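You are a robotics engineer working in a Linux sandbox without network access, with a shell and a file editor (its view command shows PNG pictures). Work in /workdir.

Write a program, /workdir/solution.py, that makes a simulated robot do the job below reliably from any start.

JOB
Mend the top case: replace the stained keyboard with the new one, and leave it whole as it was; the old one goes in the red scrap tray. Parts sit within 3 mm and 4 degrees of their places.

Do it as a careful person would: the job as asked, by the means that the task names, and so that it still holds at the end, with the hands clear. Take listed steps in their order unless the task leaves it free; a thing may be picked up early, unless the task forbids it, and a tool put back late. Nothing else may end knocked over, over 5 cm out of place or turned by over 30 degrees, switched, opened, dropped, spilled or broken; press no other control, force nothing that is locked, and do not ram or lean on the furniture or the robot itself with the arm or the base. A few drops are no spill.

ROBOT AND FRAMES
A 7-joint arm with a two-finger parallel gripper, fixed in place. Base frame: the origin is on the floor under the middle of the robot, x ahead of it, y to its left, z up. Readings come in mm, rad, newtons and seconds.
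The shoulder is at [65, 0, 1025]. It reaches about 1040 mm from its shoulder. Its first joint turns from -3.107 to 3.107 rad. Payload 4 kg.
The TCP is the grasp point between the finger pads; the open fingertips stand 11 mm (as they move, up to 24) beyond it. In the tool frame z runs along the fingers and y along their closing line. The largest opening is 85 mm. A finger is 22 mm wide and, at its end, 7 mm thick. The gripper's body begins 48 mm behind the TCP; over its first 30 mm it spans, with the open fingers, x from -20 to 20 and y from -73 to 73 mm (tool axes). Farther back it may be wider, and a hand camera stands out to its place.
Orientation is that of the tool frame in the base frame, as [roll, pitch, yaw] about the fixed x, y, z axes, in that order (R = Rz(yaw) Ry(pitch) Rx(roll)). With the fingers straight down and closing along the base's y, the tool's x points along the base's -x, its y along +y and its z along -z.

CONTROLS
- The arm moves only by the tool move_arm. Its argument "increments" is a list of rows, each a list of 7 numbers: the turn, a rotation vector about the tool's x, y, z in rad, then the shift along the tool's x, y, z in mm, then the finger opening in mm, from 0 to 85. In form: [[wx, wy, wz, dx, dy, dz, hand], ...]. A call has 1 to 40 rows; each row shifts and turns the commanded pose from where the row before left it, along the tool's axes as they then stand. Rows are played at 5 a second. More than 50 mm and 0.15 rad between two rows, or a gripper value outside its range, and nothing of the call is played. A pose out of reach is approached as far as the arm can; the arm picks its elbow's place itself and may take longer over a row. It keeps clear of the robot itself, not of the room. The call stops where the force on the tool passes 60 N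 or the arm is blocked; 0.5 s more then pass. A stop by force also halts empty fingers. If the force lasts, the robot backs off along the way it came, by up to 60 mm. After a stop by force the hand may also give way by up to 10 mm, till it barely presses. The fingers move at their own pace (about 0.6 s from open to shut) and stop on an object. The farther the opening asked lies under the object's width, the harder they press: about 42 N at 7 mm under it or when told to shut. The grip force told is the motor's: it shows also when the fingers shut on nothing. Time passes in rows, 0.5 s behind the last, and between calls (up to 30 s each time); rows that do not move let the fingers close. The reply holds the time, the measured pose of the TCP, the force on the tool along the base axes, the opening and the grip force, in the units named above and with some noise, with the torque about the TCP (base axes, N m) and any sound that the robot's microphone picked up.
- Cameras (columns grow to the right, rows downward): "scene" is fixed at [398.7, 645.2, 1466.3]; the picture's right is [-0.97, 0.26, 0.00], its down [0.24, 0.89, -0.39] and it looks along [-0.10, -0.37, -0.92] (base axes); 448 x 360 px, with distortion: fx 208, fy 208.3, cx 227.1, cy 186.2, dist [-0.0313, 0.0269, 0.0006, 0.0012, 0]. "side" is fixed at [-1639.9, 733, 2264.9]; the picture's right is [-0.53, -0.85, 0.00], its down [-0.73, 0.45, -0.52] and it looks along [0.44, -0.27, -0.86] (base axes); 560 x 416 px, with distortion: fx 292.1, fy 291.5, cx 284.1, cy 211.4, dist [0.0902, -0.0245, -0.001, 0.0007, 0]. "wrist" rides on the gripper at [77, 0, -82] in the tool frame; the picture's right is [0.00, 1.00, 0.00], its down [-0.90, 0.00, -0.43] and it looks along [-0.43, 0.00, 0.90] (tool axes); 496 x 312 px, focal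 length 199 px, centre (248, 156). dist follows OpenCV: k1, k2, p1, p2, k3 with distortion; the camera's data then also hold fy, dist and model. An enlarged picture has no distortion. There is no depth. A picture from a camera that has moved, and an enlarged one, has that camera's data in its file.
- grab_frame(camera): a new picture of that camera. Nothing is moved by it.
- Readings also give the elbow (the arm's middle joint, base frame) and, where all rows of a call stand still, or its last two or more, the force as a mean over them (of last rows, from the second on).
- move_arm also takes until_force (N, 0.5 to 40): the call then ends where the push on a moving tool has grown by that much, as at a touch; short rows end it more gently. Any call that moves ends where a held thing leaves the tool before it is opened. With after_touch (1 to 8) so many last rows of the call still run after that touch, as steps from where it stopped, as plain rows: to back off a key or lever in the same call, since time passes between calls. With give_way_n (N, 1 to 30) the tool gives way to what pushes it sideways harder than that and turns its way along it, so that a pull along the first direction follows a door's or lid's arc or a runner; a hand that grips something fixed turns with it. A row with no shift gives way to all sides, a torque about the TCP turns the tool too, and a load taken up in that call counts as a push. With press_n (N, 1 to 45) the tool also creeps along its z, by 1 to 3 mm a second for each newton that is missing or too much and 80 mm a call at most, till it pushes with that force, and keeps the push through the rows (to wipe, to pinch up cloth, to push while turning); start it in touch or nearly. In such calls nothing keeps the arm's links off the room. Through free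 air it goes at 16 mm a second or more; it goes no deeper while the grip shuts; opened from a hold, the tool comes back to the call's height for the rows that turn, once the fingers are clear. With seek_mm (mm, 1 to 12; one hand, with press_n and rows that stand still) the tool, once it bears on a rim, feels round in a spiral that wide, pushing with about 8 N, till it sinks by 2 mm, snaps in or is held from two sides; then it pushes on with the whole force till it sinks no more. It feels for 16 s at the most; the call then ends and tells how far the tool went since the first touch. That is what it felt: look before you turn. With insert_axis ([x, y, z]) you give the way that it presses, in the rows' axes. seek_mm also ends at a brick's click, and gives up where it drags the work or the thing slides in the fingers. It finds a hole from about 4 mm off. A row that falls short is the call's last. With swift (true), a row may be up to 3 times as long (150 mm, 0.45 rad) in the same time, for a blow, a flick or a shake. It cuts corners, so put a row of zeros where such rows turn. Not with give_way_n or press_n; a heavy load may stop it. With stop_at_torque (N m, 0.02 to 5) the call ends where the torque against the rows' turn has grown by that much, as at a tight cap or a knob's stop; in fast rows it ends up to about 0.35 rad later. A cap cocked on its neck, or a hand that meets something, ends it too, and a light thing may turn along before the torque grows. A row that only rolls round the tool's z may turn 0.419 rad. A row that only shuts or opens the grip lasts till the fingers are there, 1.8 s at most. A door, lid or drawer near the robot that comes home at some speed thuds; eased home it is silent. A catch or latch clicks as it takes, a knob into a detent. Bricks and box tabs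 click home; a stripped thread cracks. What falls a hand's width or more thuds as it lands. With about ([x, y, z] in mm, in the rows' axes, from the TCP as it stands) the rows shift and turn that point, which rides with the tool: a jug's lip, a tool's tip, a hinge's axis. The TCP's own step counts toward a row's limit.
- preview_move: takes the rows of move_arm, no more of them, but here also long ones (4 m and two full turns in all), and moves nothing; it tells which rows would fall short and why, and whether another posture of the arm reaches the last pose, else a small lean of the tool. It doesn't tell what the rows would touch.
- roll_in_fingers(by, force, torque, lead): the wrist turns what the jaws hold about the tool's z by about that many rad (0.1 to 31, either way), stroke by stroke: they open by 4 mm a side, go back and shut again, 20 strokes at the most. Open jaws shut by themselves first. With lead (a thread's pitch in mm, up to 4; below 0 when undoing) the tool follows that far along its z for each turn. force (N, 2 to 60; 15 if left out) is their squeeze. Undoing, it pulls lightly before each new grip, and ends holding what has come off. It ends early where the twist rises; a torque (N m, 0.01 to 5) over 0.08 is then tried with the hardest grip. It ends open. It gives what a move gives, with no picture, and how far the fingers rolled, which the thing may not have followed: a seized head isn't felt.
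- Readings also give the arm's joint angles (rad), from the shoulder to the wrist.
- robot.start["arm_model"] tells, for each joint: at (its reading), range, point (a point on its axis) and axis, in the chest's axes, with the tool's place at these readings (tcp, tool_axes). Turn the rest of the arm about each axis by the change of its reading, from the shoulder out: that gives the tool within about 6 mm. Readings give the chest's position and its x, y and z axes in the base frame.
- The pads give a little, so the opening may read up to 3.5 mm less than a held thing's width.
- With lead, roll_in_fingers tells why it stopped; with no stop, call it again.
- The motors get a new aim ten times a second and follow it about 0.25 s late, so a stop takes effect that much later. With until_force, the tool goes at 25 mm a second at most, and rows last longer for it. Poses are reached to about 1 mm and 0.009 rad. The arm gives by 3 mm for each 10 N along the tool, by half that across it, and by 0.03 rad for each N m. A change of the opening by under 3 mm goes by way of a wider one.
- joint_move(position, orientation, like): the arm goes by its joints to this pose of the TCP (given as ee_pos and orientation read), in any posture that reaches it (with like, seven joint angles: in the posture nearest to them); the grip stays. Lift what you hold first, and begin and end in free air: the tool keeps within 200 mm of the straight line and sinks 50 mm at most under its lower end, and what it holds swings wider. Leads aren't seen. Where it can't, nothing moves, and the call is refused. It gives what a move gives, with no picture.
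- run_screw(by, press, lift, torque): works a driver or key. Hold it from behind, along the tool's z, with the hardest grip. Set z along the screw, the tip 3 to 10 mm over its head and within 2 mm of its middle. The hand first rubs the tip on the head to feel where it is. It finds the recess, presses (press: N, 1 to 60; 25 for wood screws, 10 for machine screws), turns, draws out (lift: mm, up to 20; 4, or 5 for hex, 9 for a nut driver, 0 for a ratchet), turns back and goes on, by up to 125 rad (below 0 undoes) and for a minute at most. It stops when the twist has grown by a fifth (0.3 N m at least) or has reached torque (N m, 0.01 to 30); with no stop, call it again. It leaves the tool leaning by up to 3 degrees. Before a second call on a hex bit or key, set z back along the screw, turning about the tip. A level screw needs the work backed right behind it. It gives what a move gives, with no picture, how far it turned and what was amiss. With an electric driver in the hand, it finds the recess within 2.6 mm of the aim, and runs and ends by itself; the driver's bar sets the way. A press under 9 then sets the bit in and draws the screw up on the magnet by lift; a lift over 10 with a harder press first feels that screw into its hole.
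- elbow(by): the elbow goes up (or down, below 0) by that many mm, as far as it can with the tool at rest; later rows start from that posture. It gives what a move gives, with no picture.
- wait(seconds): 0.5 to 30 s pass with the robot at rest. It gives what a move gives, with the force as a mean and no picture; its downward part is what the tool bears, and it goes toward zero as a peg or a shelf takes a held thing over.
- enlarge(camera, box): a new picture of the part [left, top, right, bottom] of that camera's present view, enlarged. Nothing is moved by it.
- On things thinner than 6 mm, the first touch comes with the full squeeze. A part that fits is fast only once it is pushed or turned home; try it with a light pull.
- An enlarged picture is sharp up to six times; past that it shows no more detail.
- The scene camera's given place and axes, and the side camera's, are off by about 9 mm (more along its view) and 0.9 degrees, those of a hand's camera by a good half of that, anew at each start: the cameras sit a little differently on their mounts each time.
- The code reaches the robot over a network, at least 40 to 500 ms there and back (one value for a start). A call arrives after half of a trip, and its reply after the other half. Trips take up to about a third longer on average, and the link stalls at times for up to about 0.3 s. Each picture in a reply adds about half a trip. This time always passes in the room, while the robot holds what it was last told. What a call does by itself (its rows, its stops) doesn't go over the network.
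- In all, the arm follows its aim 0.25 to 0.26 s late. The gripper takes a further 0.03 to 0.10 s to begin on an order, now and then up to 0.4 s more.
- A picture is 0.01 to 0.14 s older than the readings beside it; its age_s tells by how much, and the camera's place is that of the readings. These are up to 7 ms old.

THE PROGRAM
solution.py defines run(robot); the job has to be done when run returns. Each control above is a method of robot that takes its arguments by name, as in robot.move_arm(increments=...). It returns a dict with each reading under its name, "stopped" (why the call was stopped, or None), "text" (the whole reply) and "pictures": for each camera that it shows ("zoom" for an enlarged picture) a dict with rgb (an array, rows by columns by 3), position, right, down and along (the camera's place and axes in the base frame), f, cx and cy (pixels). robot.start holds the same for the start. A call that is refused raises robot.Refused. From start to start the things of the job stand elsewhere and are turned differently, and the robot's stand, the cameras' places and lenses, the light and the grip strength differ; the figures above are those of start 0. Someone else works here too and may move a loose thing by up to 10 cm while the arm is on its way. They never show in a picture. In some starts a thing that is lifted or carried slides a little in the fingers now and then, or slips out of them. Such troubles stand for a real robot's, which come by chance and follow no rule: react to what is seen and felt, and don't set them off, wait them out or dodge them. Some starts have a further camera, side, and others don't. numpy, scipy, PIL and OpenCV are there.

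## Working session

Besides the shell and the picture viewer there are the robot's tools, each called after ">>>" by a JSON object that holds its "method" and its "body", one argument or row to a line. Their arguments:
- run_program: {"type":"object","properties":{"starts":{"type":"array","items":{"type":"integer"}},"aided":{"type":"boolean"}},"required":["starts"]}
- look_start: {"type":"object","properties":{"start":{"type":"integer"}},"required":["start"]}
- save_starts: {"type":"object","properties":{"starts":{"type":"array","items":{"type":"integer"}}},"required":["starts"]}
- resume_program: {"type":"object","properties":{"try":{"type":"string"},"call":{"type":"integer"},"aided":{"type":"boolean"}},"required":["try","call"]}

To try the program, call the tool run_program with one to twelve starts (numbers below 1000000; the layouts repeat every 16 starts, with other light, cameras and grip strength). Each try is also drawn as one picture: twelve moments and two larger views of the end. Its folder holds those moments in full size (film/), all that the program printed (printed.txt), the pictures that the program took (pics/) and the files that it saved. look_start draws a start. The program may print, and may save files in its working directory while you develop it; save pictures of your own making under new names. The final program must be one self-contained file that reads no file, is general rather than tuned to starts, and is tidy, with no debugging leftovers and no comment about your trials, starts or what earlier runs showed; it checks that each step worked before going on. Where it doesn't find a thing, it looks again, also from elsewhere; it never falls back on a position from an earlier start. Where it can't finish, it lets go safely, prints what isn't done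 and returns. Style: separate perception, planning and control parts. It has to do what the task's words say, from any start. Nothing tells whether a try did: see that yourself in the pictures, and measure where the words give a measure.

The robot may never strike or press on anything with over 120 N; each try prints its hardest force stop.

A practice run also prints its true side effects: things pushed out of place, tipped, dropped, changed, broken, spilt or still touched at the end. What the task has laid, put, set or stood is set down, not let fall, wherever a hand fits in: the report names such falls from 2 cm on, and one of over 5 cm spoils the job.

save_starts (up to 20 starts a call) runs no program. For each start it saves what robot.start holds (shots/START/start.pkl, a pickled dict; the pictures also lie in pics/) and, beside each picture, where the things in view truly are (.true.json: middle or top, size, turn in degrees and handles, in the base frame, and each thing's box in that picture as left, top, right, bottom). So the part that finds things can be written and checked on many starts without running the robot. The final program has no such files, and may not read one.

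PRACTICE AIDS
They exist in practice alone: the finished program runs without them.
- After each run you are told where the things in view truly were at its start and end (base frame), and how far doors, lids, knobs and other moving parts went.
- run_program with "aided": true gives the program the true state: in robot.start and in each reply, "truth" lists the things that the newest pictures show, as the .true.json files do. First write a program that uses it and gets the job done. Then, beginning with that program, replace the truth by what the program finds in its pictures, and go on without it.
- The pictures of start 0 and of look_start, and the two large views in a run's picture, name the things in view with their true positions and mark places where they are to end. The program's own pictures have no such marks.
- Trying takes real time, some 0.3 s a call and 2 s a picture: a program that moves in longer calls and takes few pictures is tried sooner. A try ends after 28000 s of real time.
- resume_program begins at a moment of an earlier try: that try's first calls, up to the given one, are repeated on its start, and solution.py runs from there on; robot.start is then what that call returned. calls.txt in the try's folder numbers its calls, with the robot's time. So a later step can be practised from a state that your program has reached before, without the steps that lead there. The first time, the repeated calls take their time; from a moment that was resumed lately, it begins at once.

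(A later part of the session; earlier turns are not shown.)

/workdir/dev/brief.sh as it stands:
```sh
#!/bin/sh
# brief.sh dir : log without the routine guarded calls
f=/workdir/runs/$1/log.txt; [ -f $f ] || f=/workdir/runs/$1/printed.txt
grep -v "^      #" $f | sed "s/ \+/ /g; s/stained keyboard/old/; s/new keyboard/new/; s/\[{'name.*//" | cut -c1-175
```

```bash
cd /workdir; dev/brief.sh 022_start54 | tac | sed '/INJECTED/q' | tac | cut -c1-160 | head -60; tac runs/022_start54/log.txt | sed '/INJECTED/q' | tac | grep "#" | cut -c1-190 | sed -n 1,60p
```

```text
INJECTED at [-149.78 -51.34 51.3 ] y89.88 rp[-179.91 -0. ]
The near left cap has slipped out of the fingers.
 v144 identify 1.00 upright [-116.68 -74.95 8.29] y90.00 rp[0. 0.] | true-est xy [0.3 0.6] yaw 24.0 tilt 0 z [753.0, 764.0]
 v146 identify 0.98 upright [-116.63 -74.62 9.39] y90.00 rp[0. 0.] | true-est xy [0. 0.4] yaw 24.0 tilt 0 z [753.0, 764.0]
 located near left cap upright [-116.63 -74.62 9.39] y90.00 rp[0. 0.] | true-est xy [0. 0.4] yaw 24.0 tilt 0 z [753.0, 764.0]
 v147 cap near left cap True 0.92 [-116.64 -74.44 9.39] y90.00 rp[0. 0.] | true-est xy [-0.1 0.3] yaw 24.0 tilt 0 z [753.0, 764.0]
 v148 cap near left cap True 1.00 [-107.84 -82.34 8.6 ] y90.00 rp[0. 0.] | true-est xy [0.3 1.1] yaw 22.0 tilt 0 z [753.0, 764.0]
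 v149 cap near left cap True 0.96 [-107.78 -82.3 8.6 ] y90.00 rp[0. 0.] | true-est xy [0.2 1.1] yaw 22.0 tilt 0 z [753.0, 764.0]
 v154 identify 1.00 upright [-108.2 -81.77 7.5 ] y90.00 rp[0. 0.] | true-est xy [0.1 0.4] yaw 22.0 tilt 0 z [753.0, 764.0]
 v156 identify 1.00 upright [-108.06 -81.85 9.27] y90.00 rp[0. 0.] | true-est xy [0.1 0.6] yaw 22.0 tilt 0 z [753.0, 764.0]
 located near left cap upright [-108.06 -81.85 9.27] y90.00 rp[0. 0.] | true-est xy [0.1 0.6] yaw 22.0 tilt 0 z [753.0, 764.0]
 v157 cap near left cap True 1.00 [-108.13 -81.89 9.27] y90.00 rp[0. 0.] | true-est xy [0.2 0.6] yaw 22.0 tilt 0 z [753.0, 764.0]
 v162 identify 1.00 upright [-107.38 -81.72 7.42] y90.00 rp[0. 0.] | true-est xy [ 0.5 -0. ] yaw 22.0 tilt 0 z [753.0, 764.0]
 v164 identify 0.97 upright [-107.15 -81.47 9.7 ] y90.00 rp[0. 0.] | true-est xy [ 0.2 -0. ] yaw 22.0 tilt 0 z [753.0, 764.0]
 located near left cap upright [-107.15 -81.47 9.7 ] y90.00 rp[0. 0.] | true-est xy [ 0.2 -0. ] yaw 22.0 tilt 0 z [753.0, 764.0]
 v165 cap near left cap True 0.92 [-107.15 -81.55 9.7 ] y90.00 rp[0. 0.] | true-est xy [0.2 0. ] yaw 22.0 tilt 0 z [753.0, 764.0]
 v170 identify 1.00 upright [-108.06 -82.2 7.37] y90.00 rp[0. 0.] | true-est xy [0.3 0.8] yaw 21.0 tilt 0 z [753.0, 764.0]
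 v172 identify 0.99 upright [-107.91 -81.75 9.63] y90.00 rp[0. 0.] | true-est xy [-0.1 0.6] yaw 21.0 tilt 0 z [753.0, 764.0]
 located near left cap upright [-107.91 -81.75 9.63] y90.00 rp[0. 0.] | true-est xy [-0.1 0.6] yaw 21.0 tilt 0 z [753.0, 764.0]
 v173 cap near left cap True 0.96 [-108.14 -81.82 9.63] y90.00 rp[0. 0.] | true-est xy [0.1 0.5] yaw 21.0 tilt 0 z [753.0, 764.0]
 v178 identify 1.00 upright [-107.45 -82.46 7.25] y90.00 rp[0. 0.] | true-est xy [0.1 0.4] yaw 21.0 tilt 0 z [753.0, 764.0]
 v180 identify 0.94 upright [-107.36 -82.06 9.42] y90.00 rp[0. 0.] | true-est xy [-0.3 0.2] yaw 21.0 tilt 0 z [753.0, 764.0]
 located near left cap upright [-107.36 -82.06 9.42] y90.00 rp[0. 0.] | true-est xy [-0.3 0.2] yaw 21.0 tilt 0 z [753.0, 764.0]
 v181 cap near left cap True 0.92 [-107.37 -82.36 9.42] y90.00 rp[0. 0.] | true-est xy [-0. 0.4] yaw 21.0 tilt 0 z [753.0, 764.0]
 v186 identify 1.00 upright [-107.31 -81.35 7.1 ] y90.00 rp[0. 0.] | true-est xy [0.2 0.8] yaw 20.0 tilt 0 z [753.0, 764.0]
 v188 identify 0.98 upright [-107.3 -81.2 9.48] y90.00 rp[0. 0.] | true-est xy [0.1 0.7] yaw 20.0 tilt 0 z [753.0, 764.0]
 located near left cap upright [-107.3 -81.2 9.48] y90.00 rp[0. 0.] | true-est xy [0.1 0.7] yaw 20.0 tilt 0 z [753.0, 764.0]
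Stopped, because the near left cap did not snap home. Not done: refit the caps, check the result.
END clock 1307.2 calls 771 views 188 cpu 95 max q [1.8 1.27 1.22 2.27 1.11 1.52 2.01] min elbow 1145.8
      #512 t860 {'until_force': 4} tip [-116.48  -74.05    7.8 ] F [-0.2, -0.4, 1.6] w 28.4 q [ 1.2  0.9  0.2  1.3 -0.2  0.9 -0.1] stopped in row 5: the force on the tool changed by as much 
      #514 t863 {'until_force': 35} tip [-116.55  -73.84   21.5 ] F [0.5, -0.9, -0.3] w 11.9 q [ 1.2  0.9  0.2  1.3 -0.2  0.9 -0.1]  
      #518 t869 {'until_force': 3} tip [-107.99  -81.4     8.2 ] F [-0.3, 0.2, 0.7] w 11.9 q [ 1.2  0.9  0.2  1.4 -0.2  0.9 -0.1] stopped in row 10: the force on the tool changed by as much 
      #529 t881 {'until_force': 4} tip [-106.9   -82.65    4.5 ] F [-0.7, -0.7, -0.3] w 27.7 q [ 1.2  0.9  0.2  1.4 -0.2  0.9 -0.1]  
      #532 t885 {'until_force': 35} tip [-107.24  -82.6    19.5 ] F [0.3, -0.7, 0.5] w 12.0 q [ 1.2  0.9  0.2  1.4 -0.2  0.9 -0.1]  
      #536 t891 {'until_force': 3} tip [-156.63  -45.64   18.6 ] F [0.5, -0.1, 0.2] w 12.0 q [ 1.2  1.   0.2  1.2 -0.2  1.  -0.2] stopped in row 9: the force on the tool changed by as much a
      #537 t893 {'press_n': 20} tip [-156.87  -44.37   18.3 ] F [-3.07, -5.77, 16.87] w 12.0 q [ 1.2  1.   0.2  1.2 -0.2  1.  -0.2]  
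      #538 t895 {'press_n': 3} tip [-156.84  -44.32   18.4 ] F [-1.13, -1.18, 6.52] w 12.0 q [ 1.2  1.   0.2  1.1 -0.2  1.  -0.2]  
      #539 t897 {'until_force': 35} tip [-156.32  -44.72   27.1 ] F [-0.3, -0.3, -0.9] w 12.0 q [ 1.2  1.   0.2  1.1 -0.2  1.1 -0.2]  
      #543 t902 {'until_force': 3} tip [-156.77  -45.9    18.6 ] F [-0.4, 0.5, -0.2] w 12.0 q [ 1.2  1.   0.2  1.2 -0.2  1.  -0.2] stopped in row 9: the force on the tool changed by as much 
      #544 t905 {'press_n': 20} tip [-156.89  -45.31   18.5 ] F [-2.27, -6.53, 16.95] w 12.0 q [ 1.2  1.   0.2  1.2 -0.2  1.  -0.2]  
      #545 t906 {'press_n': 3} tip [-156.94  -45.38   18.6 ] F [-0.16, -2.05, 7.04] w 12.0 q [ 1.2  1.   0.2  1.2 -0.2  1.  -0.2]  
      #546 t908 {'until_force': 35} tip [-157.44  -45.36   27.1 ] F [0.3, 0.1, -0.4] w 12.0 q [ 1.2  1.   0.2  1.1 -0.2  1.1 -0.2]  
      #550 t914 {'until_force': 3} tip [-157.05  -45.85   18.5 ] F [0.9, -1.0, 0.9] w 12.0 q [ 1.2  1.   0.2  1.2 -0.2  1.  -0.2] stopped in row 9: the force on the tool changed by as much a
      #551 t916 {'press_n': 20} tip [-157.11  -45.66   18.4 ] F [-1.96, -6.5, 17.11] w 12.0 q [ 1.2  1.   0.2  1.2 -0.2  1.  -0.2]  
      #552 t917 {'press_n': 3} tip [-157.15  -45.71   18.5 ] F [0.39, -2.1, 7.0] w 12.0 q [ 1.2  1.   0.2  1.2 -0.2  1.  -0.2]  
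      #553 t919 {'until_force': 35} tip [-157.77  -46.7    26.7 ] F [0.0, -0.7, 0.1] w 12.0 q [ 1.2  1.   0.2  1.2 -0.2  1.1 -0.2]  
      #557 t926 {'until_force': 3} tip [-108.39  -82.13    5.5 ] F [0.0, 0.9, 1.1] w 12.0 q [ 1.1  0.9  0.2  1.4 -0.2  0.9 -0.1] stopped in row 11: the force on the tool changed by as much  
      #575 t953 {'until_force': 4} tip [-108.51  -82.16    5.7 ] F [0.8, 0.2, -0.5] w 27.8 q [ 1.2  0.9  0.2  1.4 -0.2  0.9 -0.1]  
      #577 t957 {'until_force': 35} tip [-108.16  -81.8    20.8 ] F [-0.4, 0.3, -0.9] w 12.1 q [ 1.2  0.9  0.2  1.4 -0.2  0.9 -0.1]  
      #582 t964 {'until_force': 3} tip [-156.7   -46.68   18.6 ] F [-0.4, -0.1, 0.4] w 12.1 q [ 1.2  1.   0.3  1.2 -0.2  1.  -0.2] stopped in row 9: the force on the tool changed by as much 
      #583 t970 {'press_n': 8, 'seek_mm': 4} tip [-160.78  -51.06   13.4 ] F [-0.26, -1.43, 7.1] w 12.1 q [ 1.2  1.   0.3  1.2 -0.2  1.  -0.2] stopped in row 2: it sank and bears again, or i
      #584 t972 {'press_n': 20} tip [-160.8   -51.02   13.3 ] F [-3.58, -6.45, 17.09] w 12.1 q [ 1.2  1.   0.2  1.2 -0.2  1.  -0.2]  
      #585 t974 {'press_n': 3} tip [-160.78  -50.92   13.4 ] F [-1.36, -2.31, 6.49] w 12.1 q [ 1.2  1.   0.2  1.2 -0.2  1.  -0.2]  
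      #586 t976 {'until_force': 35} tip [-160.21  -50.64   27.8 ] F [0.1, -0.8, -0.1] w 12.1 q [ 1.2  1.   0.2  1.2 -0.2  1.1 -0.2]  
      #591 t983 {'until_force': 3} tip [-156.96  -46.54   18.3 ] F [0.1, -0.6, 0.9] w 12.1 q [ 1.2  1.   0.2  1.2 -0.2  1.  -0.2] stopped in row 8: the force on the tool changed by as much a
      #592 t985 {'press_n': 20} tip [-157.15  -45.64   18.5 ] F [-2.2, -6.68, 17.01] w 12.1 q [ 1.2  1.   0.2  1.2 -0.2  1.  -0.2]  
      #593 t986 {'press_n': 3} tip [-156.98  -45.73   18.6 ] F [0.1, -1.67, 6.28] w 12.1 q [ 1.2  1.   0.2  1.2 -0.2  1.  -0.2]  
      #594 t988 {'until_force': 35} tip [-157.48  -46.35   26.3 ] F [0.3, 0.1, 0.8] w 12.1 q [ 1.2  1.   0.2  1.2 -0.2  1.1 -0.2]  
      #602 t998 {'until_force': 3} tip [-156.84  -47.15   18.6 ] F [0.3, -0.7, 0.7] w 12.1 q [ 1.2  1.   0.2  1.2 -0.2  1.  -0.2] stopped in row 8: the force on the tool changed by as much a
      #603 t1005 {'press_n': 8, 'seek_mm': 4} tip [-163.72  -51.37   13.  ] F [0.05, -1.27, 7.32] w 12.1 q [ 1.2  1.   0.2  1.2 -0.2  1.  -0.2] stopped in row 2: it sank and bears again, or 
      #604 t1007 {'press_n': 20} tip [-163.86  -51.18   12.9 ] F [-3.39, -6.61, 17.4] w 12.1 q [ 1.2  1.   0.2  1.2 -0.2  1.  -0.2]  
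      #605 t1009 {'press_n': 3} tip [-163.86  -51.23   13.  ] F [-1.35, -2.57, 6.64] w 12.1 q [ 1.2  1.   0.2  1.2 -0.2  1.  -0.2]  
      #606 t1011 {'until_force': 35} tip [-163.86  -50.95   27.2 ] F [-0.5, 0.0, -0.1] w 12.1 q [ 1.2  1.   0.2  1.2 -0.2  1.1 -0.2]  
      #611 t1019 {'until_force': 3} tip [-107.31  -81.59    5.  ] F [0.1, -0.5, 0.2] w 12.1 q [ 1.1  0.9  0.2  1.4 -0.2  0.9 -0.1] stopped in row 12: the force on the tool changed by as much
      #630 t1046 {'until_force': 4} tip [-107.28  -80.98    5.7 ] F [-0.6, 0.6, -0.1] w 28.0 q [ 1.2  0.9  0.2  1.4 -0.2  0.9 -0.1]  
      #632 t1050 {'until_force': 35} tip [-107.4   -81.71   19.6 ] F [-0.1, 0.1, -0.8] w 12.3 q [ 1.2  0.9  0.2  1.4 -0.2  0.9 -0.1]  
      #636 t1056 {'until_force': 3} tip [-156.77  -45.52   18.5 ] F [0.1, -0.1, -0.6] w 12.3 q [ 1.2  1.   0.2  1.1 -0.2  1.  -0.2] stopped in row 8: the force on the tool changed by as much
      #637 t1070 {'press_n': 8, 'seek_mm': 4} tip [-168.53  -56.45   13.8 ] F [-0.37, -0.84, 7.67] w 12.3 q [ 1.2  1.   0.2  1.2 -0.2  1.  -0.2]  
      #638 t1072 {'press_n': 20} tip [-168.53  -56.4    13.7 ] F [-2.07, -8.3, 19.03] w 12.3 q [ 1.2  1.   0.2  1.2 -0.2  1.  -0.2]  
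      #639 t1074 {'press_n': 3} tip [-168.43  -56.42   13.8 ] F [0.34, -2.95, 6.68] w 12.3 q [ 1.2  1.   0.2  1.2 -0.2  1.  -0.2]  
      #640 t1076 {'until_force': 35} tip [-170.06  -57.06   26.5 ] F [0.9, -0.5, 0.4] w 12.3 q [ 1.2  1.   0.2  1.2 -0.2  1.1 -0.2]  
      #644 t1082 {'until_force': 3} tip [-156.42  -46.09   18.4 ] F [0.7, 0.5, 0.3] w 12.3 q [ 1.2  1.   0.2  1.1 -0.2  1.  -0.2] stopped in row 8: the force on the tool changed by as much a
      #645 t1088 {'press_n': 8, 'seek_mm': 4} tip [-161.86  -50.76   13.2 ] F [0.07, -0.81, 6.96] w 12.3 q [ 1.2  1.   0.2  1.2 -0.2  1.  -0.2] stopped in row 2: it sank and bears again, or 
      #646 t1090 {'press_n': 20} tip [-161.98  -50.67   13.1 ] F [-2.86, -6.52, 17.23] w 12.3 q [ 1.2  1.   0.2  1.2 -0.2  1.  -0.2]  
      #647 t1091 {'press_n': 3} tip [-161.86  -50.62   13.1 ] F [-0.56, -2.26, 6.42] w 12.3 q [ 1.2  1.   0.2  1.2 -0.2  1.  -0.2]  
      #648 t1094 {'until_force': 35} tip [-162.14  -49.75   27.6 ] F [0.3, 0.1, 0.3] w 12.3 q [ 1.2  1.   0.2  1.1 -0.2  1.1 -0.2]  
      #652 t1099 {'until_force': 3} tip [-156.59  -45.9    18.5 ] F [0.5, 0.3, -0.2] w 12.3 q [ 1.2  1.   0.2  1.2 -0.2  1.  -0.2] stopped in row 8: the force on the tool changed by as much 
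      #653 t1106 {'press_n': 8, 'seek_mm': 4} tip [-163.07  -51.63   13.1 ] F [0.01, -0.78, 7.03] w 12.3 q [ 1.2  1.   0.2  1.2 -0.2  1.  -0.2] stopped in row 2: it sank and bears again, or 
      #654 t1108 {'press_n': 20} tip [-163.14  -51.09   12.9 ] F [-2.99, -6.0, 17.22] w 12.3 q [ 1.2  1.   0.2  1.2 -0.2  1.  -0.2]  
      #655 t1109 {'press_n': 3} tip [-163.14  -50.99   13.  ] F [-1.1, -2.27, 6.95] w 12.3 q [ 1.2  1.   0.2  1.2 -0.2  1.  -0.2]  
      #656 t1112 {'until_force': 35} tip [-163.14  -51.42   27.4 ] F [-0.3, 0.2, 0.7] w 12.3 q [ 1.2  0.9  0.2  1.2 -0.2  1.  -0.2]  
      #661 t1119 {'until_force': 3} tip [-108.39  -81.14    5.  ] F [0.6, -0.1, 0.5] w 12.3 q [ 1.1  0.9  0.2  1.4 -0.2  0.9 -0.1] stopped in row 11: the force on the tool changed by as much
      #679 t1146 {'until_force': 4} tip [-108.39  -81.14    6.6 ] F [0.9, -0.1, 0.3] w 27.8 q [ 1.2  0.9  0.2  1.4 -0.2  0.9 -0.1]  
      #681 t1150 {'until_force': 35} tip [-108.25  -81.14   20.6 ] F [-0.6, -0.1, -0.3] w 12.2 q [ 1.2  0.9  0.2  1.4 -0.2  0.9 -0.1]  
      #686 t1157 {'until_force': 3} tip [-156.42  -45.73   18.6 ] F [-0.3, -0.5, 1.1] w 12.2 q [ 1.2  1.   0.2  1.2 -0.2  1.  -0.2] stopped in row 10: the force on the tool changed by as muc
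      #687 t1159 {'press_n': 20} tip [-156.64  -45.14   18.5 ] F [-2.46, -6.79, 16.96] w 12.2 q [ 1.2  1.   0.2  1.2 -0.2  1.  -0.2]  
      #688 t1161 {'press_n': 3} tip [-156.56  -45.14   18.6 ] F [-0.06, -2.25, 6.64] w 12.2 q [ 1.2  1.   0.2  1.2 -0.2  1.  -0.2]  
      #689 t1162 {'until_force': 35} tip [-157.06  -46.11   26.7 ] F [-0.5, -0.3, 1.1] w 12.2 q [ 1.2  1.   0.2  1.2 -0.2  1.1 -0.2]  
      #694 t1169 {'until_force': 3} tip [-156.78  -45.97   18.3 ] F [-0.7, -1.2, 0.5] w 12.2 q [ 1.2  1.   0.2  1.2 -0.2  1.  -0.2] stopped in row 9: the force on the tool changed by as much
```

```bash
cd /workdir; grep -n "near left cap" runs/022_start54/log.txt | head -8 | cut -c1-170; n=$(grep -n "near left cap" runs/022_start54/log.txt | head -1 | cut -d: -f1); sed -n "$((n-45)),$((n+30))p" runs/022_start54/log.txt | cut -c1-185
```

```text
60:  v71 cap near left cap False 0.58 [-164.   -44.    17.5] y90.00 rp[0. 0.] | true-est xy [ 6.9 -9.7] yaw 10.0 tilt 0 z [761.0, 772.0]
62:  take FAILED near left cap
65:  located near left cap upright [-156.81  -46.65   17.92] y90.00 rp[0. 0.] | true-est xy [-0.4  0.2] yaw 8.0 tilt 0 z [761.0, 772.0]
66:  v79 cap near left cap True 0.88 [-156.73  -46.52   17.92] y90.00 rp[0. 0.] | true-est xy [-0.5  0.2] yaw 8.0 tilt 0 z [761.0, 772.0]
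70:  v80 cap near left cap True 1.00 [-107.41  -82.16    8.6 ] y90.00 rp[0. 0.] | true-est xy [0.9 0.3] yaw 4.0 tilt 0 z [753.0, 764.0]
208:  located near left cap upright [-120.18  -87.48    9.54] y90.00 rp[0. 0.] | true-est xy [-0.4 -0. ] yaw -2.0 tilt 0 z [753.0, 764.0]
209:  v137 cap near left cap True 0.92 [-119.98  -87.21    9.54] y150.00 rp[0. 0.] | true-est xy [-0.7 -0.1] yaw 28.0 tilt 0 z [753.0, 764.0]
213:  v138 cap near left cap True 0.92 [-107.79  -81.78    8.6 ] y90.00 rp[0. 0.] | true-est xy [0.8 0.7] yaw 28.0 tilt 0 z [753.0, 764.0]
      #57 t81 {'until_force': 35} tip [163.18  44.57  26.6 ] F [0.1, 0.1, 1.4] w 12.5 q [ 0.8  1.2  0.6  0.7 -0.6  1.4  0.4]  ['heard: pop']
      #63 t91 {'until_force': 3} tip [145.91 -81.52   5.4 ] F [0.6, 0.1, 0.3] w 12.5 q [ 0.9  0.9  0.6  1.4 -0.6  1.   0.6] stopped in row 11: the force on the tool changed by as much  
  v24 cap far right cap True 1.00 [146.05 -81.64   8.6 ] y90.00 rp[0. 0.] | true-est xy [0.3 1.2] yaw 0.0 tilt 0 z [753.0, 764.0]
  v26 cap far left cap True 0.96 [-163.95   43.52   17.5 ] y90.00 rp[0. 0.] | true-est xy [0.9 0.4] yaw 0.0 tilt 0 z [762.0, 773.0]
      #73 t103 {'until_force': 4} tip [-163.36   42.65   14.  ] F [0.2, 0.3, 0.1] w 28.2 q [ 1.2  1.3  0.6  0.6 -0.6  1.4 -0.1]  
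      #78 t110 {'until_force': 35} tip [-164.13   43.33   28.4 ] F [0.6, 0.4, 0.0] w 12.5 q [ 1.2  1.2  0.6  0.5 -0.6  1.4 -0.1]  ['heard: pop']
INJECTED at [-148.65  -64.35   52.  ] y90.23 rp[179.97  -0.  ]
The far left cap has slipped out of the fingers.
  v31 identify 0.46 lying down [-36.06 -96.02  13.53] y121.99 rp[0. 0.] | true-est xy [-37.8 131.5] yaw 9.0 tilt 87 z [759.0, 775.0]
  v31 identify 1.00 lying down [-155.38  -29.86   18.33] y-145.17 rp[0. 0.] | true-est xy [-0.2  0.4] yaw 6.2 tilt 87 z [759.0, 775.0]
  v33 identify 0.92 lying down [-155.47  -29.62   18.16] y-143.45 rp[0. 0.] | true-est xy [-0.3  0.1] yaw 4.5 tilt 87 z [759.0, 775.0]
  located far left cap lying down [-155.47  -29.62   18.16] y-143.45 rp[0. 0.] | true-est xy [-0.3  0.1] yaw 4.5 tilt 87 z [759.0, 775.0]
  v34 cap far left cap True 0.81 [-155.77  -29.43   18.16] y-144.29 rp[0. 0.] | true-est xy [-0.3 -0.2] yaw 5.3 tilt 87 z [759.0, 775.0]
      #99 t143 {'until_force': 4} tip [-150.8   -25.92   21.  ] F [0.6, 0.8, 0.3] w 27.9 q [ 1.4  1.1  0.9  1.1 -0.8  1.3 -0.8] stopped in row 5: the force on the tool changed by as muc
  take FAILED far left cap
  v39 identify 0.62 lying down [-32.55 -98.54   3.5 ] y78.44 rp[0. 0.] | true-est xy [-54.5 131.8] yaw 11.6 tilt 0 z [762.0, 773.0]
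  v41 identify 0.44 lying down [-33.19 -98.51   4.22] y89.27 rp[0. 0.] | true-est xy [-54.  131.3] yaw 0.8 tilt 0 z [762.0, 773.0]
  v41 identify 1.00 lying down [-157.28  -26.92   14.63] y-145.82 rp[0. 0.] | true-est xy [0.  0.9] yaw -0.2 tilt 90 z [760.0, 775.0]
  v43 identify 0.94 lying down [-157.07  -26.63   18.61] y-145.62 rp[0. 0.] | true-est xy [-0.3  0.9] yaw -0.4 tilt 90 z [760.0, 775.0]
  located far left cap lying down [-157.07  -26.63   18.61] y-145.62 rp[0. 0.] | true-est xy [-0.3  0.9] yaw -0.4 tilt 90 z [760.0, 775.0]
  v44 cap far left cap True 1.00 [-157.24  -26.5    18.61] y-145.94 rp[0. 0.] | true-est xy [-0.3  0.7] yaw -0.0 tilt 90 z [760.0, 775.0]
      #121 t186 {'until_force': 4} tip [-161.29  -21.05   22.2 ] F [-0.5, 1.9, -0.1] w 28.2 q [ 1.3  1.1  0.5  1.  -0.5  1.2  0.6] stopped in row 5: the force on the tool changed by as 
  take FAILED far left cap
  v49 identify 1.00 lying down [-157.01  -26.95   14.84] y-145.81 rp[0. 0.] | true-est xy [-0.1  0.2] yaw -0.2 tilt 90 z [760.0, 775.0]
  v51 identify 0.94 lying down [-156.99  -26.65   18.28] y-146.01 rp[0. 0.] | true-est xy [-0.4 -0.1] yaw 0.0 tilt 90 z [760.0, 775.0]
  located far left cap lying down [-156.99  -26.65   18.28] y-146.01 rp[0. 0.] | true-est xy [-0.4 -0.1] yaw 0.0 tilt 90 z [760.0, 775.0]
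  v52 cap far left cap True 1.00 [-156.74  -26.52   18.28] y-146.09 rp[0. 0.] | true-est xy [-0.6  0. ] yaw 0.1 tilt 90 z [760.0, 775.0]
      #139 t213 {'until_force': 4} tip [-152.77  -22.96   13.7 ] F [0.2, 0.8, 0.5] w 28.0 q [ 1.2  1.   0.2  1.1 -0.2  1.1  2. ]  
      #144 t220 {'until_force': 35} tip [-150.03  -23.64   26.8 ] F [-0.6, -0.3, 0.0] w 12.4 q [ 1.2  1.   0.2  1.  -0.2  1.1  2. ]  ['heard: pop']
      #149 t238 {'until_force': 3} tip [-57.19 -88.22   5.7 ] F [0.7, 0.1, 0.5] w 12.4 q [ 1.5  1.1  1.   1.5 -0.9  1.1 -0.9] stopped in row 11: the force on the tool changed by as much
  v57 identify 1.00 lying down [-56.65 -89.     8.06] y-167.44 rp[0. 0.] | true-est xy [ 0.8 -0. ] yaw -5.5 tilt 87 z [751.0, 767.0]
  v59 identify 0.95 lying down [-56.41 -88.65  10.19] y-167.70 rp[0. 0.] | true-est xy [ 0.4 -0.1] yaw -5.3 tilt 87 z [751.0, 767.0]
  located far left cap lying down [-56.41 -88.65  10.19] y-167.70 rp[0. 0.] | true-est xy [ 0.4 -0.1] yaw -5.3 tilt 87 z [751.0, 767.0]
  v60 cap far left cap True 0.96 [-56.66 -88.6   10.19] y13.63 rp[0. 0.] | true-est xy [ 0.5 -0.3] yaw -6.6 tilt 87 z [751.0, 767.0]
      #168 t274 {'until_force': 4} tip [-59.97 -90.11  11.42] F [0.0, -1.1, -0.4] w 27.7 q [ 1.   1.1  0.7  1.3 -1.1  1.5 -0.6]  
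      #171 t279 {'until_force': 35} tip [-59.54 -89.01  26.12] F [0.2, 0.3, -0.5] w 12.2 q [ 1.   1.1  0.7  1.3 -1.1  1.5 -0.6]  
      #173 t286 {'until_force': 3} tip [-59.74 -88.47   8.85] F [0.0, 0.0, 0.1] w 12.2 q [ 1.8  1.2  1.2  1.4 -0.7  1.  -1.2] stopped in row 12: the force on the tool changed by as much
  v65 identify 1.00 upright [-59.27 -88.76   7.23] y90.00 rp[0. 0.] | true-est xy [0.5 1. ] yaw 37.0 tilt 0 z [753.0, 764.0]
  v67 identify 0.98 upright [-59.11 -88.51   9.61] y90.00 rp[0. 0.] | true-est xy [0.2 0.9] yaw 37.0 tilt 0 z [753.0, 764.0]
  located far left cap upright [-59.11 -88.51   9.61] y90.00 rp[0. 0.] | true-est xy [0.2 0.9] yaw 37.0 tilt 0 z [753.0, 764.0]
  v68 cap far left cap True 1.00 [-58.93 -88.35   9.61] y90.00 rp[0. 0.] | true-est xy [-0.   0.9] yaw 37.0 tilt 0 z [753.0, 764.0]
      #191 t317 {'until_force': 4} tip [-59.22 -87.56   5.9 ] F [0.4, -0.4, -0.1] w 27.8 q [ 1.3  0.9  0.6  1.5 -0.5  0.9  0.2]  
      #195 t322 {'until_force': 35} tip [-58.68 -89.07  19.9 ] F [-0.7, 0.2, -0.6] w 12.6 q [ 1.3  0.9  0.6  1.5 -0.5  1.   0.2]  
      #200 t330 {'until_force': 3} tip [-145.7   -82.15    5.7 ] F [-0.3, 0.7, 0.6] w 12.6 q [ 1.4  1.   0.6  1.3 -0.5  1.   0.1] stopped in row 11: the force on the tool changed by as 
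  v69 cap far left cap True 1.00 [-145.18  -82.31    8.6 ] y90.00 rp[0. 0.] | true-est xy [0.7 0.6] yaw 37.0 tilt 0 z [753.0, 764.0]
  v71 cap near left cap False 0.58 [-164.   -44.    17.5] y90.00 rp[0. 0.] | true-est xy [ 6.9 -9.7] yaw 10.0 tilt 0 z [761.0, 772.0]
      #210 t342 {'until_force': 4} tip [-163.7   -42.93   22.  ] F [-0.6, -0.2, 1.5] w 28.0 q [ 1.4  1.   0.6  1.1 -0.5  1.1 -0. ] stopped in row 5: the force on the tool changed by as 
  take FAILED near left cap
  v76 identify 0.95 upright [-156.61  -46.96   14.76] y90.00 rp[0. 0.] | true-est xy [-0.3  0.6] yaw 8.0 tilt 0 z [761.0, 772.0]
  v78 identify 0.90 upright [-156.81  -46.65   17.92] y90.00 rp[0. 0.] | true-est xy [-0.4  0.2] yaw 8.0 tilt 0 z [761.0, 772.0]
  located near left cap upright [-156.81  -46.65   17.92] y90.00 rp[0. 0.] | true-est xy [-0.4  0.2] yaw 8.0 tilt 0 z [761.0, 772.0]
  v79 cap near left cap True 0.88 [-156.73  -46.52   17.92] y90.00 rp[0. 0.] | true-est xy [-0.5  0.2] yaw 8.0 tilt 0 z [761.0, 772.0]
      #227 t368 {'until_force': 4} tip [-157.12  -46.98   13.8 ] F [-0.3, -0.1, 0.0] w 27.8 q [ 1.4  1.   0.6  1.2 -0.6  1.1  0. ]  
      #229 t376 {'until_force': 35} tip [-156.79  -46.98   28.3 ] F [-0.8, -0.5, -0.5] w 12.5 q [ 1.4  1.   0.6  1.2 -0.6  1.1  0. ]  
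      #233 t383 {'until_force': 3} tip [-108.06  -81.64    6.8 ] F [0.9, -0.1, 0.8] w 12.5 q [ 1.4  0.9  0.6  1.4 -0.6  1.   0.2] stopped in row 10: the force on the tool changed by as 
  v80 cap near left cap True 1.00 [-107.41  -82.16    8.6 ] y90.00 rp[0. 0.] | true-est xy [0.9 0.3] yaw 4.0 tilt 0 z [753.0, 764.0]
  grasp (array([ 0., -0., -1.]), array([1., 0., 0.]), '[ 104.  -123.     4.5] y180.00 rp[0. 0.]')
      #242 t394 {'until_force': 4} tip [-145.62   -0.5    17.8 ] F [-0.3, -0.5, -0.1] w 28.0 q [ 1.3  1.1  0.6  0.9 -0.6  1.2  0. ]  
      #243 t396 {'until_force': 3.0} tip [-145.55   -0.29   11.3 ] F [0.3, -0.7, 1.0] w 28.0 q [ 1.3  1.1  0.6  0.9 -0.6  1.2  0. ] stopped in row 7: the force on the tool changed by as
      #244 t398 {'press_n': 3.0} tip [-145.55   -0.15   11.3 ] F [-0.57, -0.9, 2.56] w 28.0 q [ 1.3  1.1  0.6  0.9 -0.6  1.2  0. ]  
      #249 t404 {'until_force': 15} tip [-140.33   -0.2    17.9 ] F [4.6, -2.9, -7.1] w 14.1 q [ 1.3  1.1  0.6  0.9 -0.6  1.2  0. ]  
      #250 t405 {'until_force': 15} tip [-145.76    1.06   33.1 ] F [-0.1, 0.1, -0.9] w 12.1 q [ 1.3  1.1  0.6  0.9 -0.6  1.3  0. ]  
  v81 pick bracket True [-153.    -0.    11.3] y90.00 rp[0. 0.]
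  v82 gauge bracket None sup 1.00 handle [ 2.58 -0.11 25.52] x [1000.   -1.    0.] y [   -1. -1000.     0.] | true-est xy [0.3 0.5] yaw -0.1 tilt 1 z [780.0, 792.0]
  v83 gauge bracket None sup 1.00 handle [ 2.59 -0.08 25.54] x [1000.   -2.    1.] y [   -2. -1000.     0.] | true-est xy [0.6 1. ] yaw -0.1 tilt 1 z [781.0, 793.0]
  v84 gauge bracket None sup 0.93 handle [ 2.21  0.07 25.55] x [1000.   -2.    1.] y [   -2. -1000.     1.] | true-est xy [-1.  1.] yaw -0.1 tilt 1 z [781.0, 793.0]
      #256 t415 {'until_force': 4} tip [ 106.17 -116.83   18.9 ] F [-0.3, 0.1, -0.3] w 12.1 q [ 0.8  0.8  0.2  1.6 -0.2  0.8  1.9]  
      #257 t418 {'until_force': 4} tip [ 106.43 -116.74    5.6 ] F [-0.3, -0.4, 0.8] w 12.1 q [ 0.8  0.8  0.2  1.6 -0.2  0.8  1.9] stopped in row 9: the force on the tool changed by as 
  lower bracket -0.43 [-0.22  0.67 -0.43] y0.03 rp[0.17 0.08]
  v85 recognise 0.98 [ 102.76 -124.37    3.43] y179.85 rp[0.14 0.91]
  located bracket [ 102.76 -124.37    3.43] y179.85 rp[0.14 0.91] | true-est xy [0.2 0.8] yaw 0.2 tilt 0 z [753.0, 764.0]
  grasp (array([ 0.,  0., -1.]), array([-1.,  0.,  0.]), '[  -0.  -224.    -8.5] y0.00 rp[0. 0.]')
  v86 plain True [  -0.  -211.    -8.5] y0.00 rp[0. 0.]
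  grasp (array([ 0.,  0., -1.]), array([-1.,  0.,  0.]), '[  -0.  -224.    -8.5] y0.00 rp[0. 0.]')
      #267 t438 {'until_force': 4} tip [-0.31 23.77 16.5 ] F [0.4, 0.3, -0.2] w 28.1 q [ 0.9  1.1  0.1  0.9 -0.1  1.2  1.6]  
      #268 t440 {'until_force': 3.0} tip [-0.1  23.84 10.  ] F [-0.4, -0.6, 0.9] w 28.1 q [ 0.9  1.1  0.1  0.9 -0.1  1.1  1.6] stopped in row 8: the force on the tool changed by as much
```

```bash
cd /workdir; grep "FELL SHORT\|FAILED\|NOT SHOWN\|False" runs/022_start{55,56,57,58,63}/log.txt | cut -c1-190; dev/brief.sh 022_start55 | tac | sed '/INJECTED/q' | tac | cut -c1-150 | head -90
```

```text
runs/022_start55/log.txt:  v89 cap far left cap False 0.33 [-145.46  -80.8     8.6 ] y90.00 rp[0. 0.] | true-est xy [13.3 38.6] yaw 0.1 tilt 0 z [762.0, 773.0]
runs/022_start55/log.txt:  take FAILED far left cap
runs/022_start57/log.txt:  v76 cap NOT SHOWN [-108.27  -81.55    8.6 ] y90.00 rp[0. 0.] | true-est xy [5.1 2.6] yaw 0.0 tilt 0 z [753.0, 764.0]
INJECTED at [158.96 -47.93 50.84] y90.15 rp[-179.91 -0. ]
The near right cap has slipped out of the fingers.
 v169 identify 0.92 lying down [139.12 -74. 11.52] y158.06 rp[0. 0.] | true-est xy [0.5 0.3] yaw -5.0 tilt 87 z [751.0, 767.0]
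 v171 identify 0.91 lying down [138.86 -74.09 10.82] y157.82 rp[0. 0.] | true-est xy [0.7 0.2] yaw -4.8 tilt 87 z [751.0, 767.0]
 located near right cap lying down [138.86 -74.09 10.82] y157.82 rp[0. 0.] | true-est xy [0.7 0.2] yaw -4.8 tilt 87 z [751.0, 767.0]
 v172 cap near right cap True 0.92 [138.74 -74.01 10.82] y156.40 rp[0. 0.] | true-est xy [0.7 0. ] yaw -3.3 tilt 87 z [751.0, 767.0]
 v177 identify 1.00 lying down [-55.95 -87.07 7.94] y-174.15 rp[0. 0.] | true-est xy [0.5 0.4] yaw -3.8 tilt 89 z [751.0, 767.0]
 v179 identify 0.96 lying down [-55.97 -86.89 10.74] y-174.42 rp[0. 0.] | true-est xy [0.4 0.3] yaw -3.5 tilt 89 z [751.0, 767.0]
 located near right cap lying down [-55.97 -86.89 10.74] y-174.42 rp[0. 0.] | true-est xy [0.4 0.3] yaw -3.5 tilt 89 z [751.0, 767.0]
 v180 cap near right cap True 0.96 [-56. -87.08 10.74] y5.78 rp[0. 0.] | true-est xy [0.5 0.4] yaw -3.7 tilt 89 z [751.0, 767.0]
 v185 identify 1.00 upright [-56.95 -87.99 7.11] y90.00 rp[0. 0.] | true-est xy [0.9 0.4] yaw 21.1 tilt 0 z [753.0, 764.0]
 v187 identify 0.98 upright [-56.85 -87.6 9.66] y90.00 rp[0. 0.] | true-est xy [0.5 0.2] yaw 21.1 tilt 0 z [753.0, 764.0]
 located near right cap upright [-56.85 -87.6 9.66] y90.00 rp[0. 0.] | true-est xy [0.5 0.2] yaw 21.1 tilt 0 z [753.0, 764.0]
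 v188 cap near right cap True 0.92 [-56.87 -87.54 9.66] y90.00 rp[0. 0.] | true-est xy [0.5 0.1] yaw 21.1 tilt 0 z [753.0, 764.0]
 v189 cap near right cap True 0.95 [107.01 -82.55 8.6 ] y90.00 rp[0. 0.] | true-est xy [1.2 0.6] yaw 21.1 tilt 0 z [753.0, 764.0]
 v190 cap near right cap True 1.00 [107.12 -82.51 8.6 ] y90.00 rp[0. 0.] | true-est xy [1.1 0.6] yaw 21.1 tilt 0 z [753.0, 764.0]
 v191 tray ('1.00', '[351.61 -50.15 13.4 ] y-99.00 rp[ 0. -0.01]') 
 v192 recognise 1.00 [352.29 -48.5 -0.7 ] y-98.92 rp[-0.1 -0.1]
 located old [352.29 -48.5 -0.7 ] y-98.92 rp[-0.1 -0.1] | true-est xy [0.9 0.2] yaw -0.0 tilt 0 z [744.0, 765.0]
The keyboard is replaced.
END clock 1044.7 calls 658 views 193 cpu 138 max q [1.64 1.3 1.13 2.45 0.76 1.5 1.63] min elbow 1137.0
```

```bash
cd /workdir; dev/brief.sh 022_start63 | sed -n '/INJECTED at .157/,$p' | cut -c1-150 | head -70
```

```text
INJECTED at [157.6 -20.58 51.1 ] y90.28 rp[-179.79 0. ]
The far right cap has slipped out of the fingers.
 v90 identify 0.00 upright [191.99 -33.46 11.47] y90.00 rp[0. 0.] | true-est xy [-57.9 -3.8] yaw 2.0 tilt 87 z [751.0, 767.0]
 v90 identify 0.46 lying down [196.47 -43.29 7.47] y-178.48 rp[0. 0.] | true-est xy [-54.2 6.3] yaw 0.4 tilt 87 z [751.0, 767.0]
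 v90 identify 0.54 lying down [192.81 -77.4 8.2 ] y-159.51 rp[0. 0.] | true-est xy [-27.5 27.9] yaw -18.5 tilt 87 z [751.0, 767.0]
 v90 identify 0.50 lying down [194.57 -72.9 9.12] y-128.94 rp[0. 0.] | true-est xy [-31.9 25.9] yaw 40.9 tilt 87 z [751.0, 767.0]
 v95 identify 0.42 lying down [180.38 94.21 9.16] y129.77 rp[0. 0.] | true-est xy [-139.9 -102.3] yaw -37.8 tilt 87 z [751.0, 767.0]
 v95 identify 0.35 lying down [183.36 29.33 12.11] y-115.24 rp[0. 0.] | true-est xy [-96.2 -54.3] yaw 27.2 tilt 87 z [751.0, 767.0]
 v95 identify 0.35 lying down [171.85 94.07 9.3 ] y-154.58 rp[0. 0.] | true-est xy [-133.8 -108.3] yaw -23.5 tilt 87 z [751.0, 767.0]
 v95 identify 0.54 lying down [163.45 95.96 5.13] y79.11 rp[0. 0.] | true-est xy [-129.2 -115.5] yaw 12.8 tilt 87 z [751.0, 767.0]
 v100 identify 1.00 lying down [152.91 -76.93 12.88] y92.96 rp[0. 0.] | true-est xy [ 0.4 -0.6] yaw -1.0 tilt 87 z [751.0, 767.0]
 v102 identify 0.85 lying down [154.07 -76.57 9.34] y92.73 rp[0. 0.] | true-est xy [-0.6 -0.1] yaw -0.8 tilt 87 z [751.0, 767.0]
 located far right cap lying down [154.07 -76.57 9.34] y92.73 rp[0. 0.] | true-est xy [-0.6 -0.1] yaw -0.8 tilt 87 z [751.0, 767.0]
 v103 cap far right cap True 1.00 [154.14 -76.61 9.34] y92.61 rp[0. 0.] | true-est xy [-0.7 -0. ] yaw -0.7 tilt 87 z [751.0, 767.0]
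 v108 identify 1.00 lying down [-55.3 -87.4 9.91] y-158.22 rp[0. 0.] | true-est xy [-0.8 -0.4] yaw -0.8 tilt 87 z [751.0, 767.0]
 v110 identify 0.96 lying down [-55.21 -87.49 9.5 ] y-157.92 rp[0. 0.] | true-est xy [-0.8 -0.2] yaw -1.1 tilt 87 z [751.0, 767.0]
 located far right cap lying down [-55.21 -87.49 9.5 ] y-157.92 rp[0. 0.] | true-est xy [-0.8 -0.2] yaw -1.1 tilt 87 z [751.0, 767.0]
 v111 cap far right cap True 0.88 [-55.55 -87.59 9.5 ] y22.18 rp[0. 0.] | true-est xy [-0.5 -0.4] yaw -1.2 tilt 87 z [751.0, 767.0]
 v116 identify 1.00 upside down [-60.73 -90.93 9.3 ] y90.00 rp[0. 0.] | true-est xy [-0.5 0.3] yaw -44.0 tilt 180 z [753.0, 764.0]
 v118 identify 0.97 upside down [-60.72 -90.94 9.51] y90.00 rp[0. 0.] | true-est xy [-0.5 0.3] yaw -44.0 tilt 180 z [753.0, 764.0]
 located far right cap upside down [-60.72 -90.94 9.51] y90.00 rp[0. 0.] | true-est xy [-0.5 0.3] yaw -44.0 tilt 180 z [753.0, 764.0]
 v119 cap far right cap True 0.77 [-60.57 -90.87 9.51] y20.83 rp[0. 0.] | true-est xy [-0.7 0.4] yaw 25.1 tilt 180 z [753.0, 764.0]
 v124 identify 1.00 lying down [-63.4 -92.76 8.89] y-159.01 rp[0. 0.] | true-est xy [-0.3 -0.3] yaw -0.0 tilt 90 z [751.0, 767.0]
 v126 identify 1.00 lying down [-63.39 -92.91 9.62] y-158.80 rp[0. 0.] | true-est xy [-0.2 -0.2] yaw -0.2 tilt 90 z [751.0, 767.0]
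 located far right cap lying down [-63.39 -92.91 9.62] y-158.80 rp[0. 0.] | true-est xy [-0.2 -0.2] yaw -0.2 tilt 90 z [751.0, 767.0]
 v127 cap far right cap True 1.00 [-63.28 -93.3 9.62] y22.30 rp[0. 0.] | true-est xy [-0. 0.2] yaw -1.3 tilt 90 z [751.0, 767.0]
 v132 identify 1.00 upright [-67.35 -92.76 8.03] y90.00 rp[0. 0.] | true-est xy [-0.5 -0.1] yaw 5.0 tilt 0 z [753.0, 764.0]
 v134 identify 1.00 upright [-67.23 -92.88 8.71] y90.00 rp[0. 0.] | true-est xy [-0.5 0.1] yaw 5.0 tilt 0 z [753.0, 764.0]
 located far right cap upright [-67.23 -92.88 8.71] y90.00 rp[0. 0.] | true-est xy [-0.5 0.1] yaw 5.0 tilt 0 z [753.0, 764.0]
 v135 cap far right cap True 0.96 [-67.19 -92.93 8.71] y90.00 rp[0. 0.] | true-est xy [-0.5 0.1] yaw 5.0 tilt 0 z [753.0, 764.0]
INJECTED at [122.41 -82.01 51.6 ] y90.17 rp[179.91 0. ]
The far right cap has slipped out of the fingers.
 v140 identify 0.90 upright [ 87.35 -84.72 7.77] y90.00 rp[0. 0.] | true-est xy [-0.7 -0.5] yaw 13.0 tilt 0 z [753.0, 764.0]
 v142 identify 0.97 upright [ 87.67 -84.8 8.96] y90.00 rp[0. 0.] | true-est xy [-0.8 -0.2] yaw 13.0 tilt 0 z [753.0, 764.0]
 located far right cap upright [ 87.67 -84.8 8.96] y90.00 rp[0. 0.] | true-est xy [-0.8 -0.2] yaw 13.0 tilt 0 z [753.0, 764.0]
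 v143 cap far right cap True 0.92 [ 87.59 -84.76 8.96] y30.00 rp[0. 0.] | true-est xy [-0.8 -0.3] yaw -17.0 tilt 0 z [753.0, 764.0]
 v144 cap far right cap True 1.00 [145.17 -81.64 8.6 ] y90.00 rp[0. 0.] | true-est xy [-0.8 0.2] yaw -17.0 tilt 0 z [753.0, 764.0]
 v145 cap far right cap True 1.00 [145.41 -81.56 8.6 ] y90.00 rp[0. 0.] | true-est xy [-1. 0.3] yaw -17.0 tilt 0 z [753.0, 764.0]
 v146 cap near right cap True 1.00 [108.12 -80.98 8.6 ] y90.00 rp[0. 0.] | true-est xy [-1. -0.4] yaw -0.0 tilt 0 z [753.0, 764.0]
 v147 tray ('1.00', '[347.07 -62.2 13.75] y-109.56 rp[0. 0.]') 
 v148 recognise 1.00 [347.02 -61.04 -0.92] y-109.45 rp[-0.29 -0.01]
 located old [347.02 -61.04 -0.92] y-109.45 rp[-0.29 -0.01] | true-est xy [-1.1 0.3] yaw 0.4 tilt 0 z [744.0, 765.0]
The keyboard is replaced.
END clock 928.2 calls 586 views 149 cpu 97 max q [1.7 1.33 1.2 2.28 0.97 1.4 2.06] min elbow 1122.0
```

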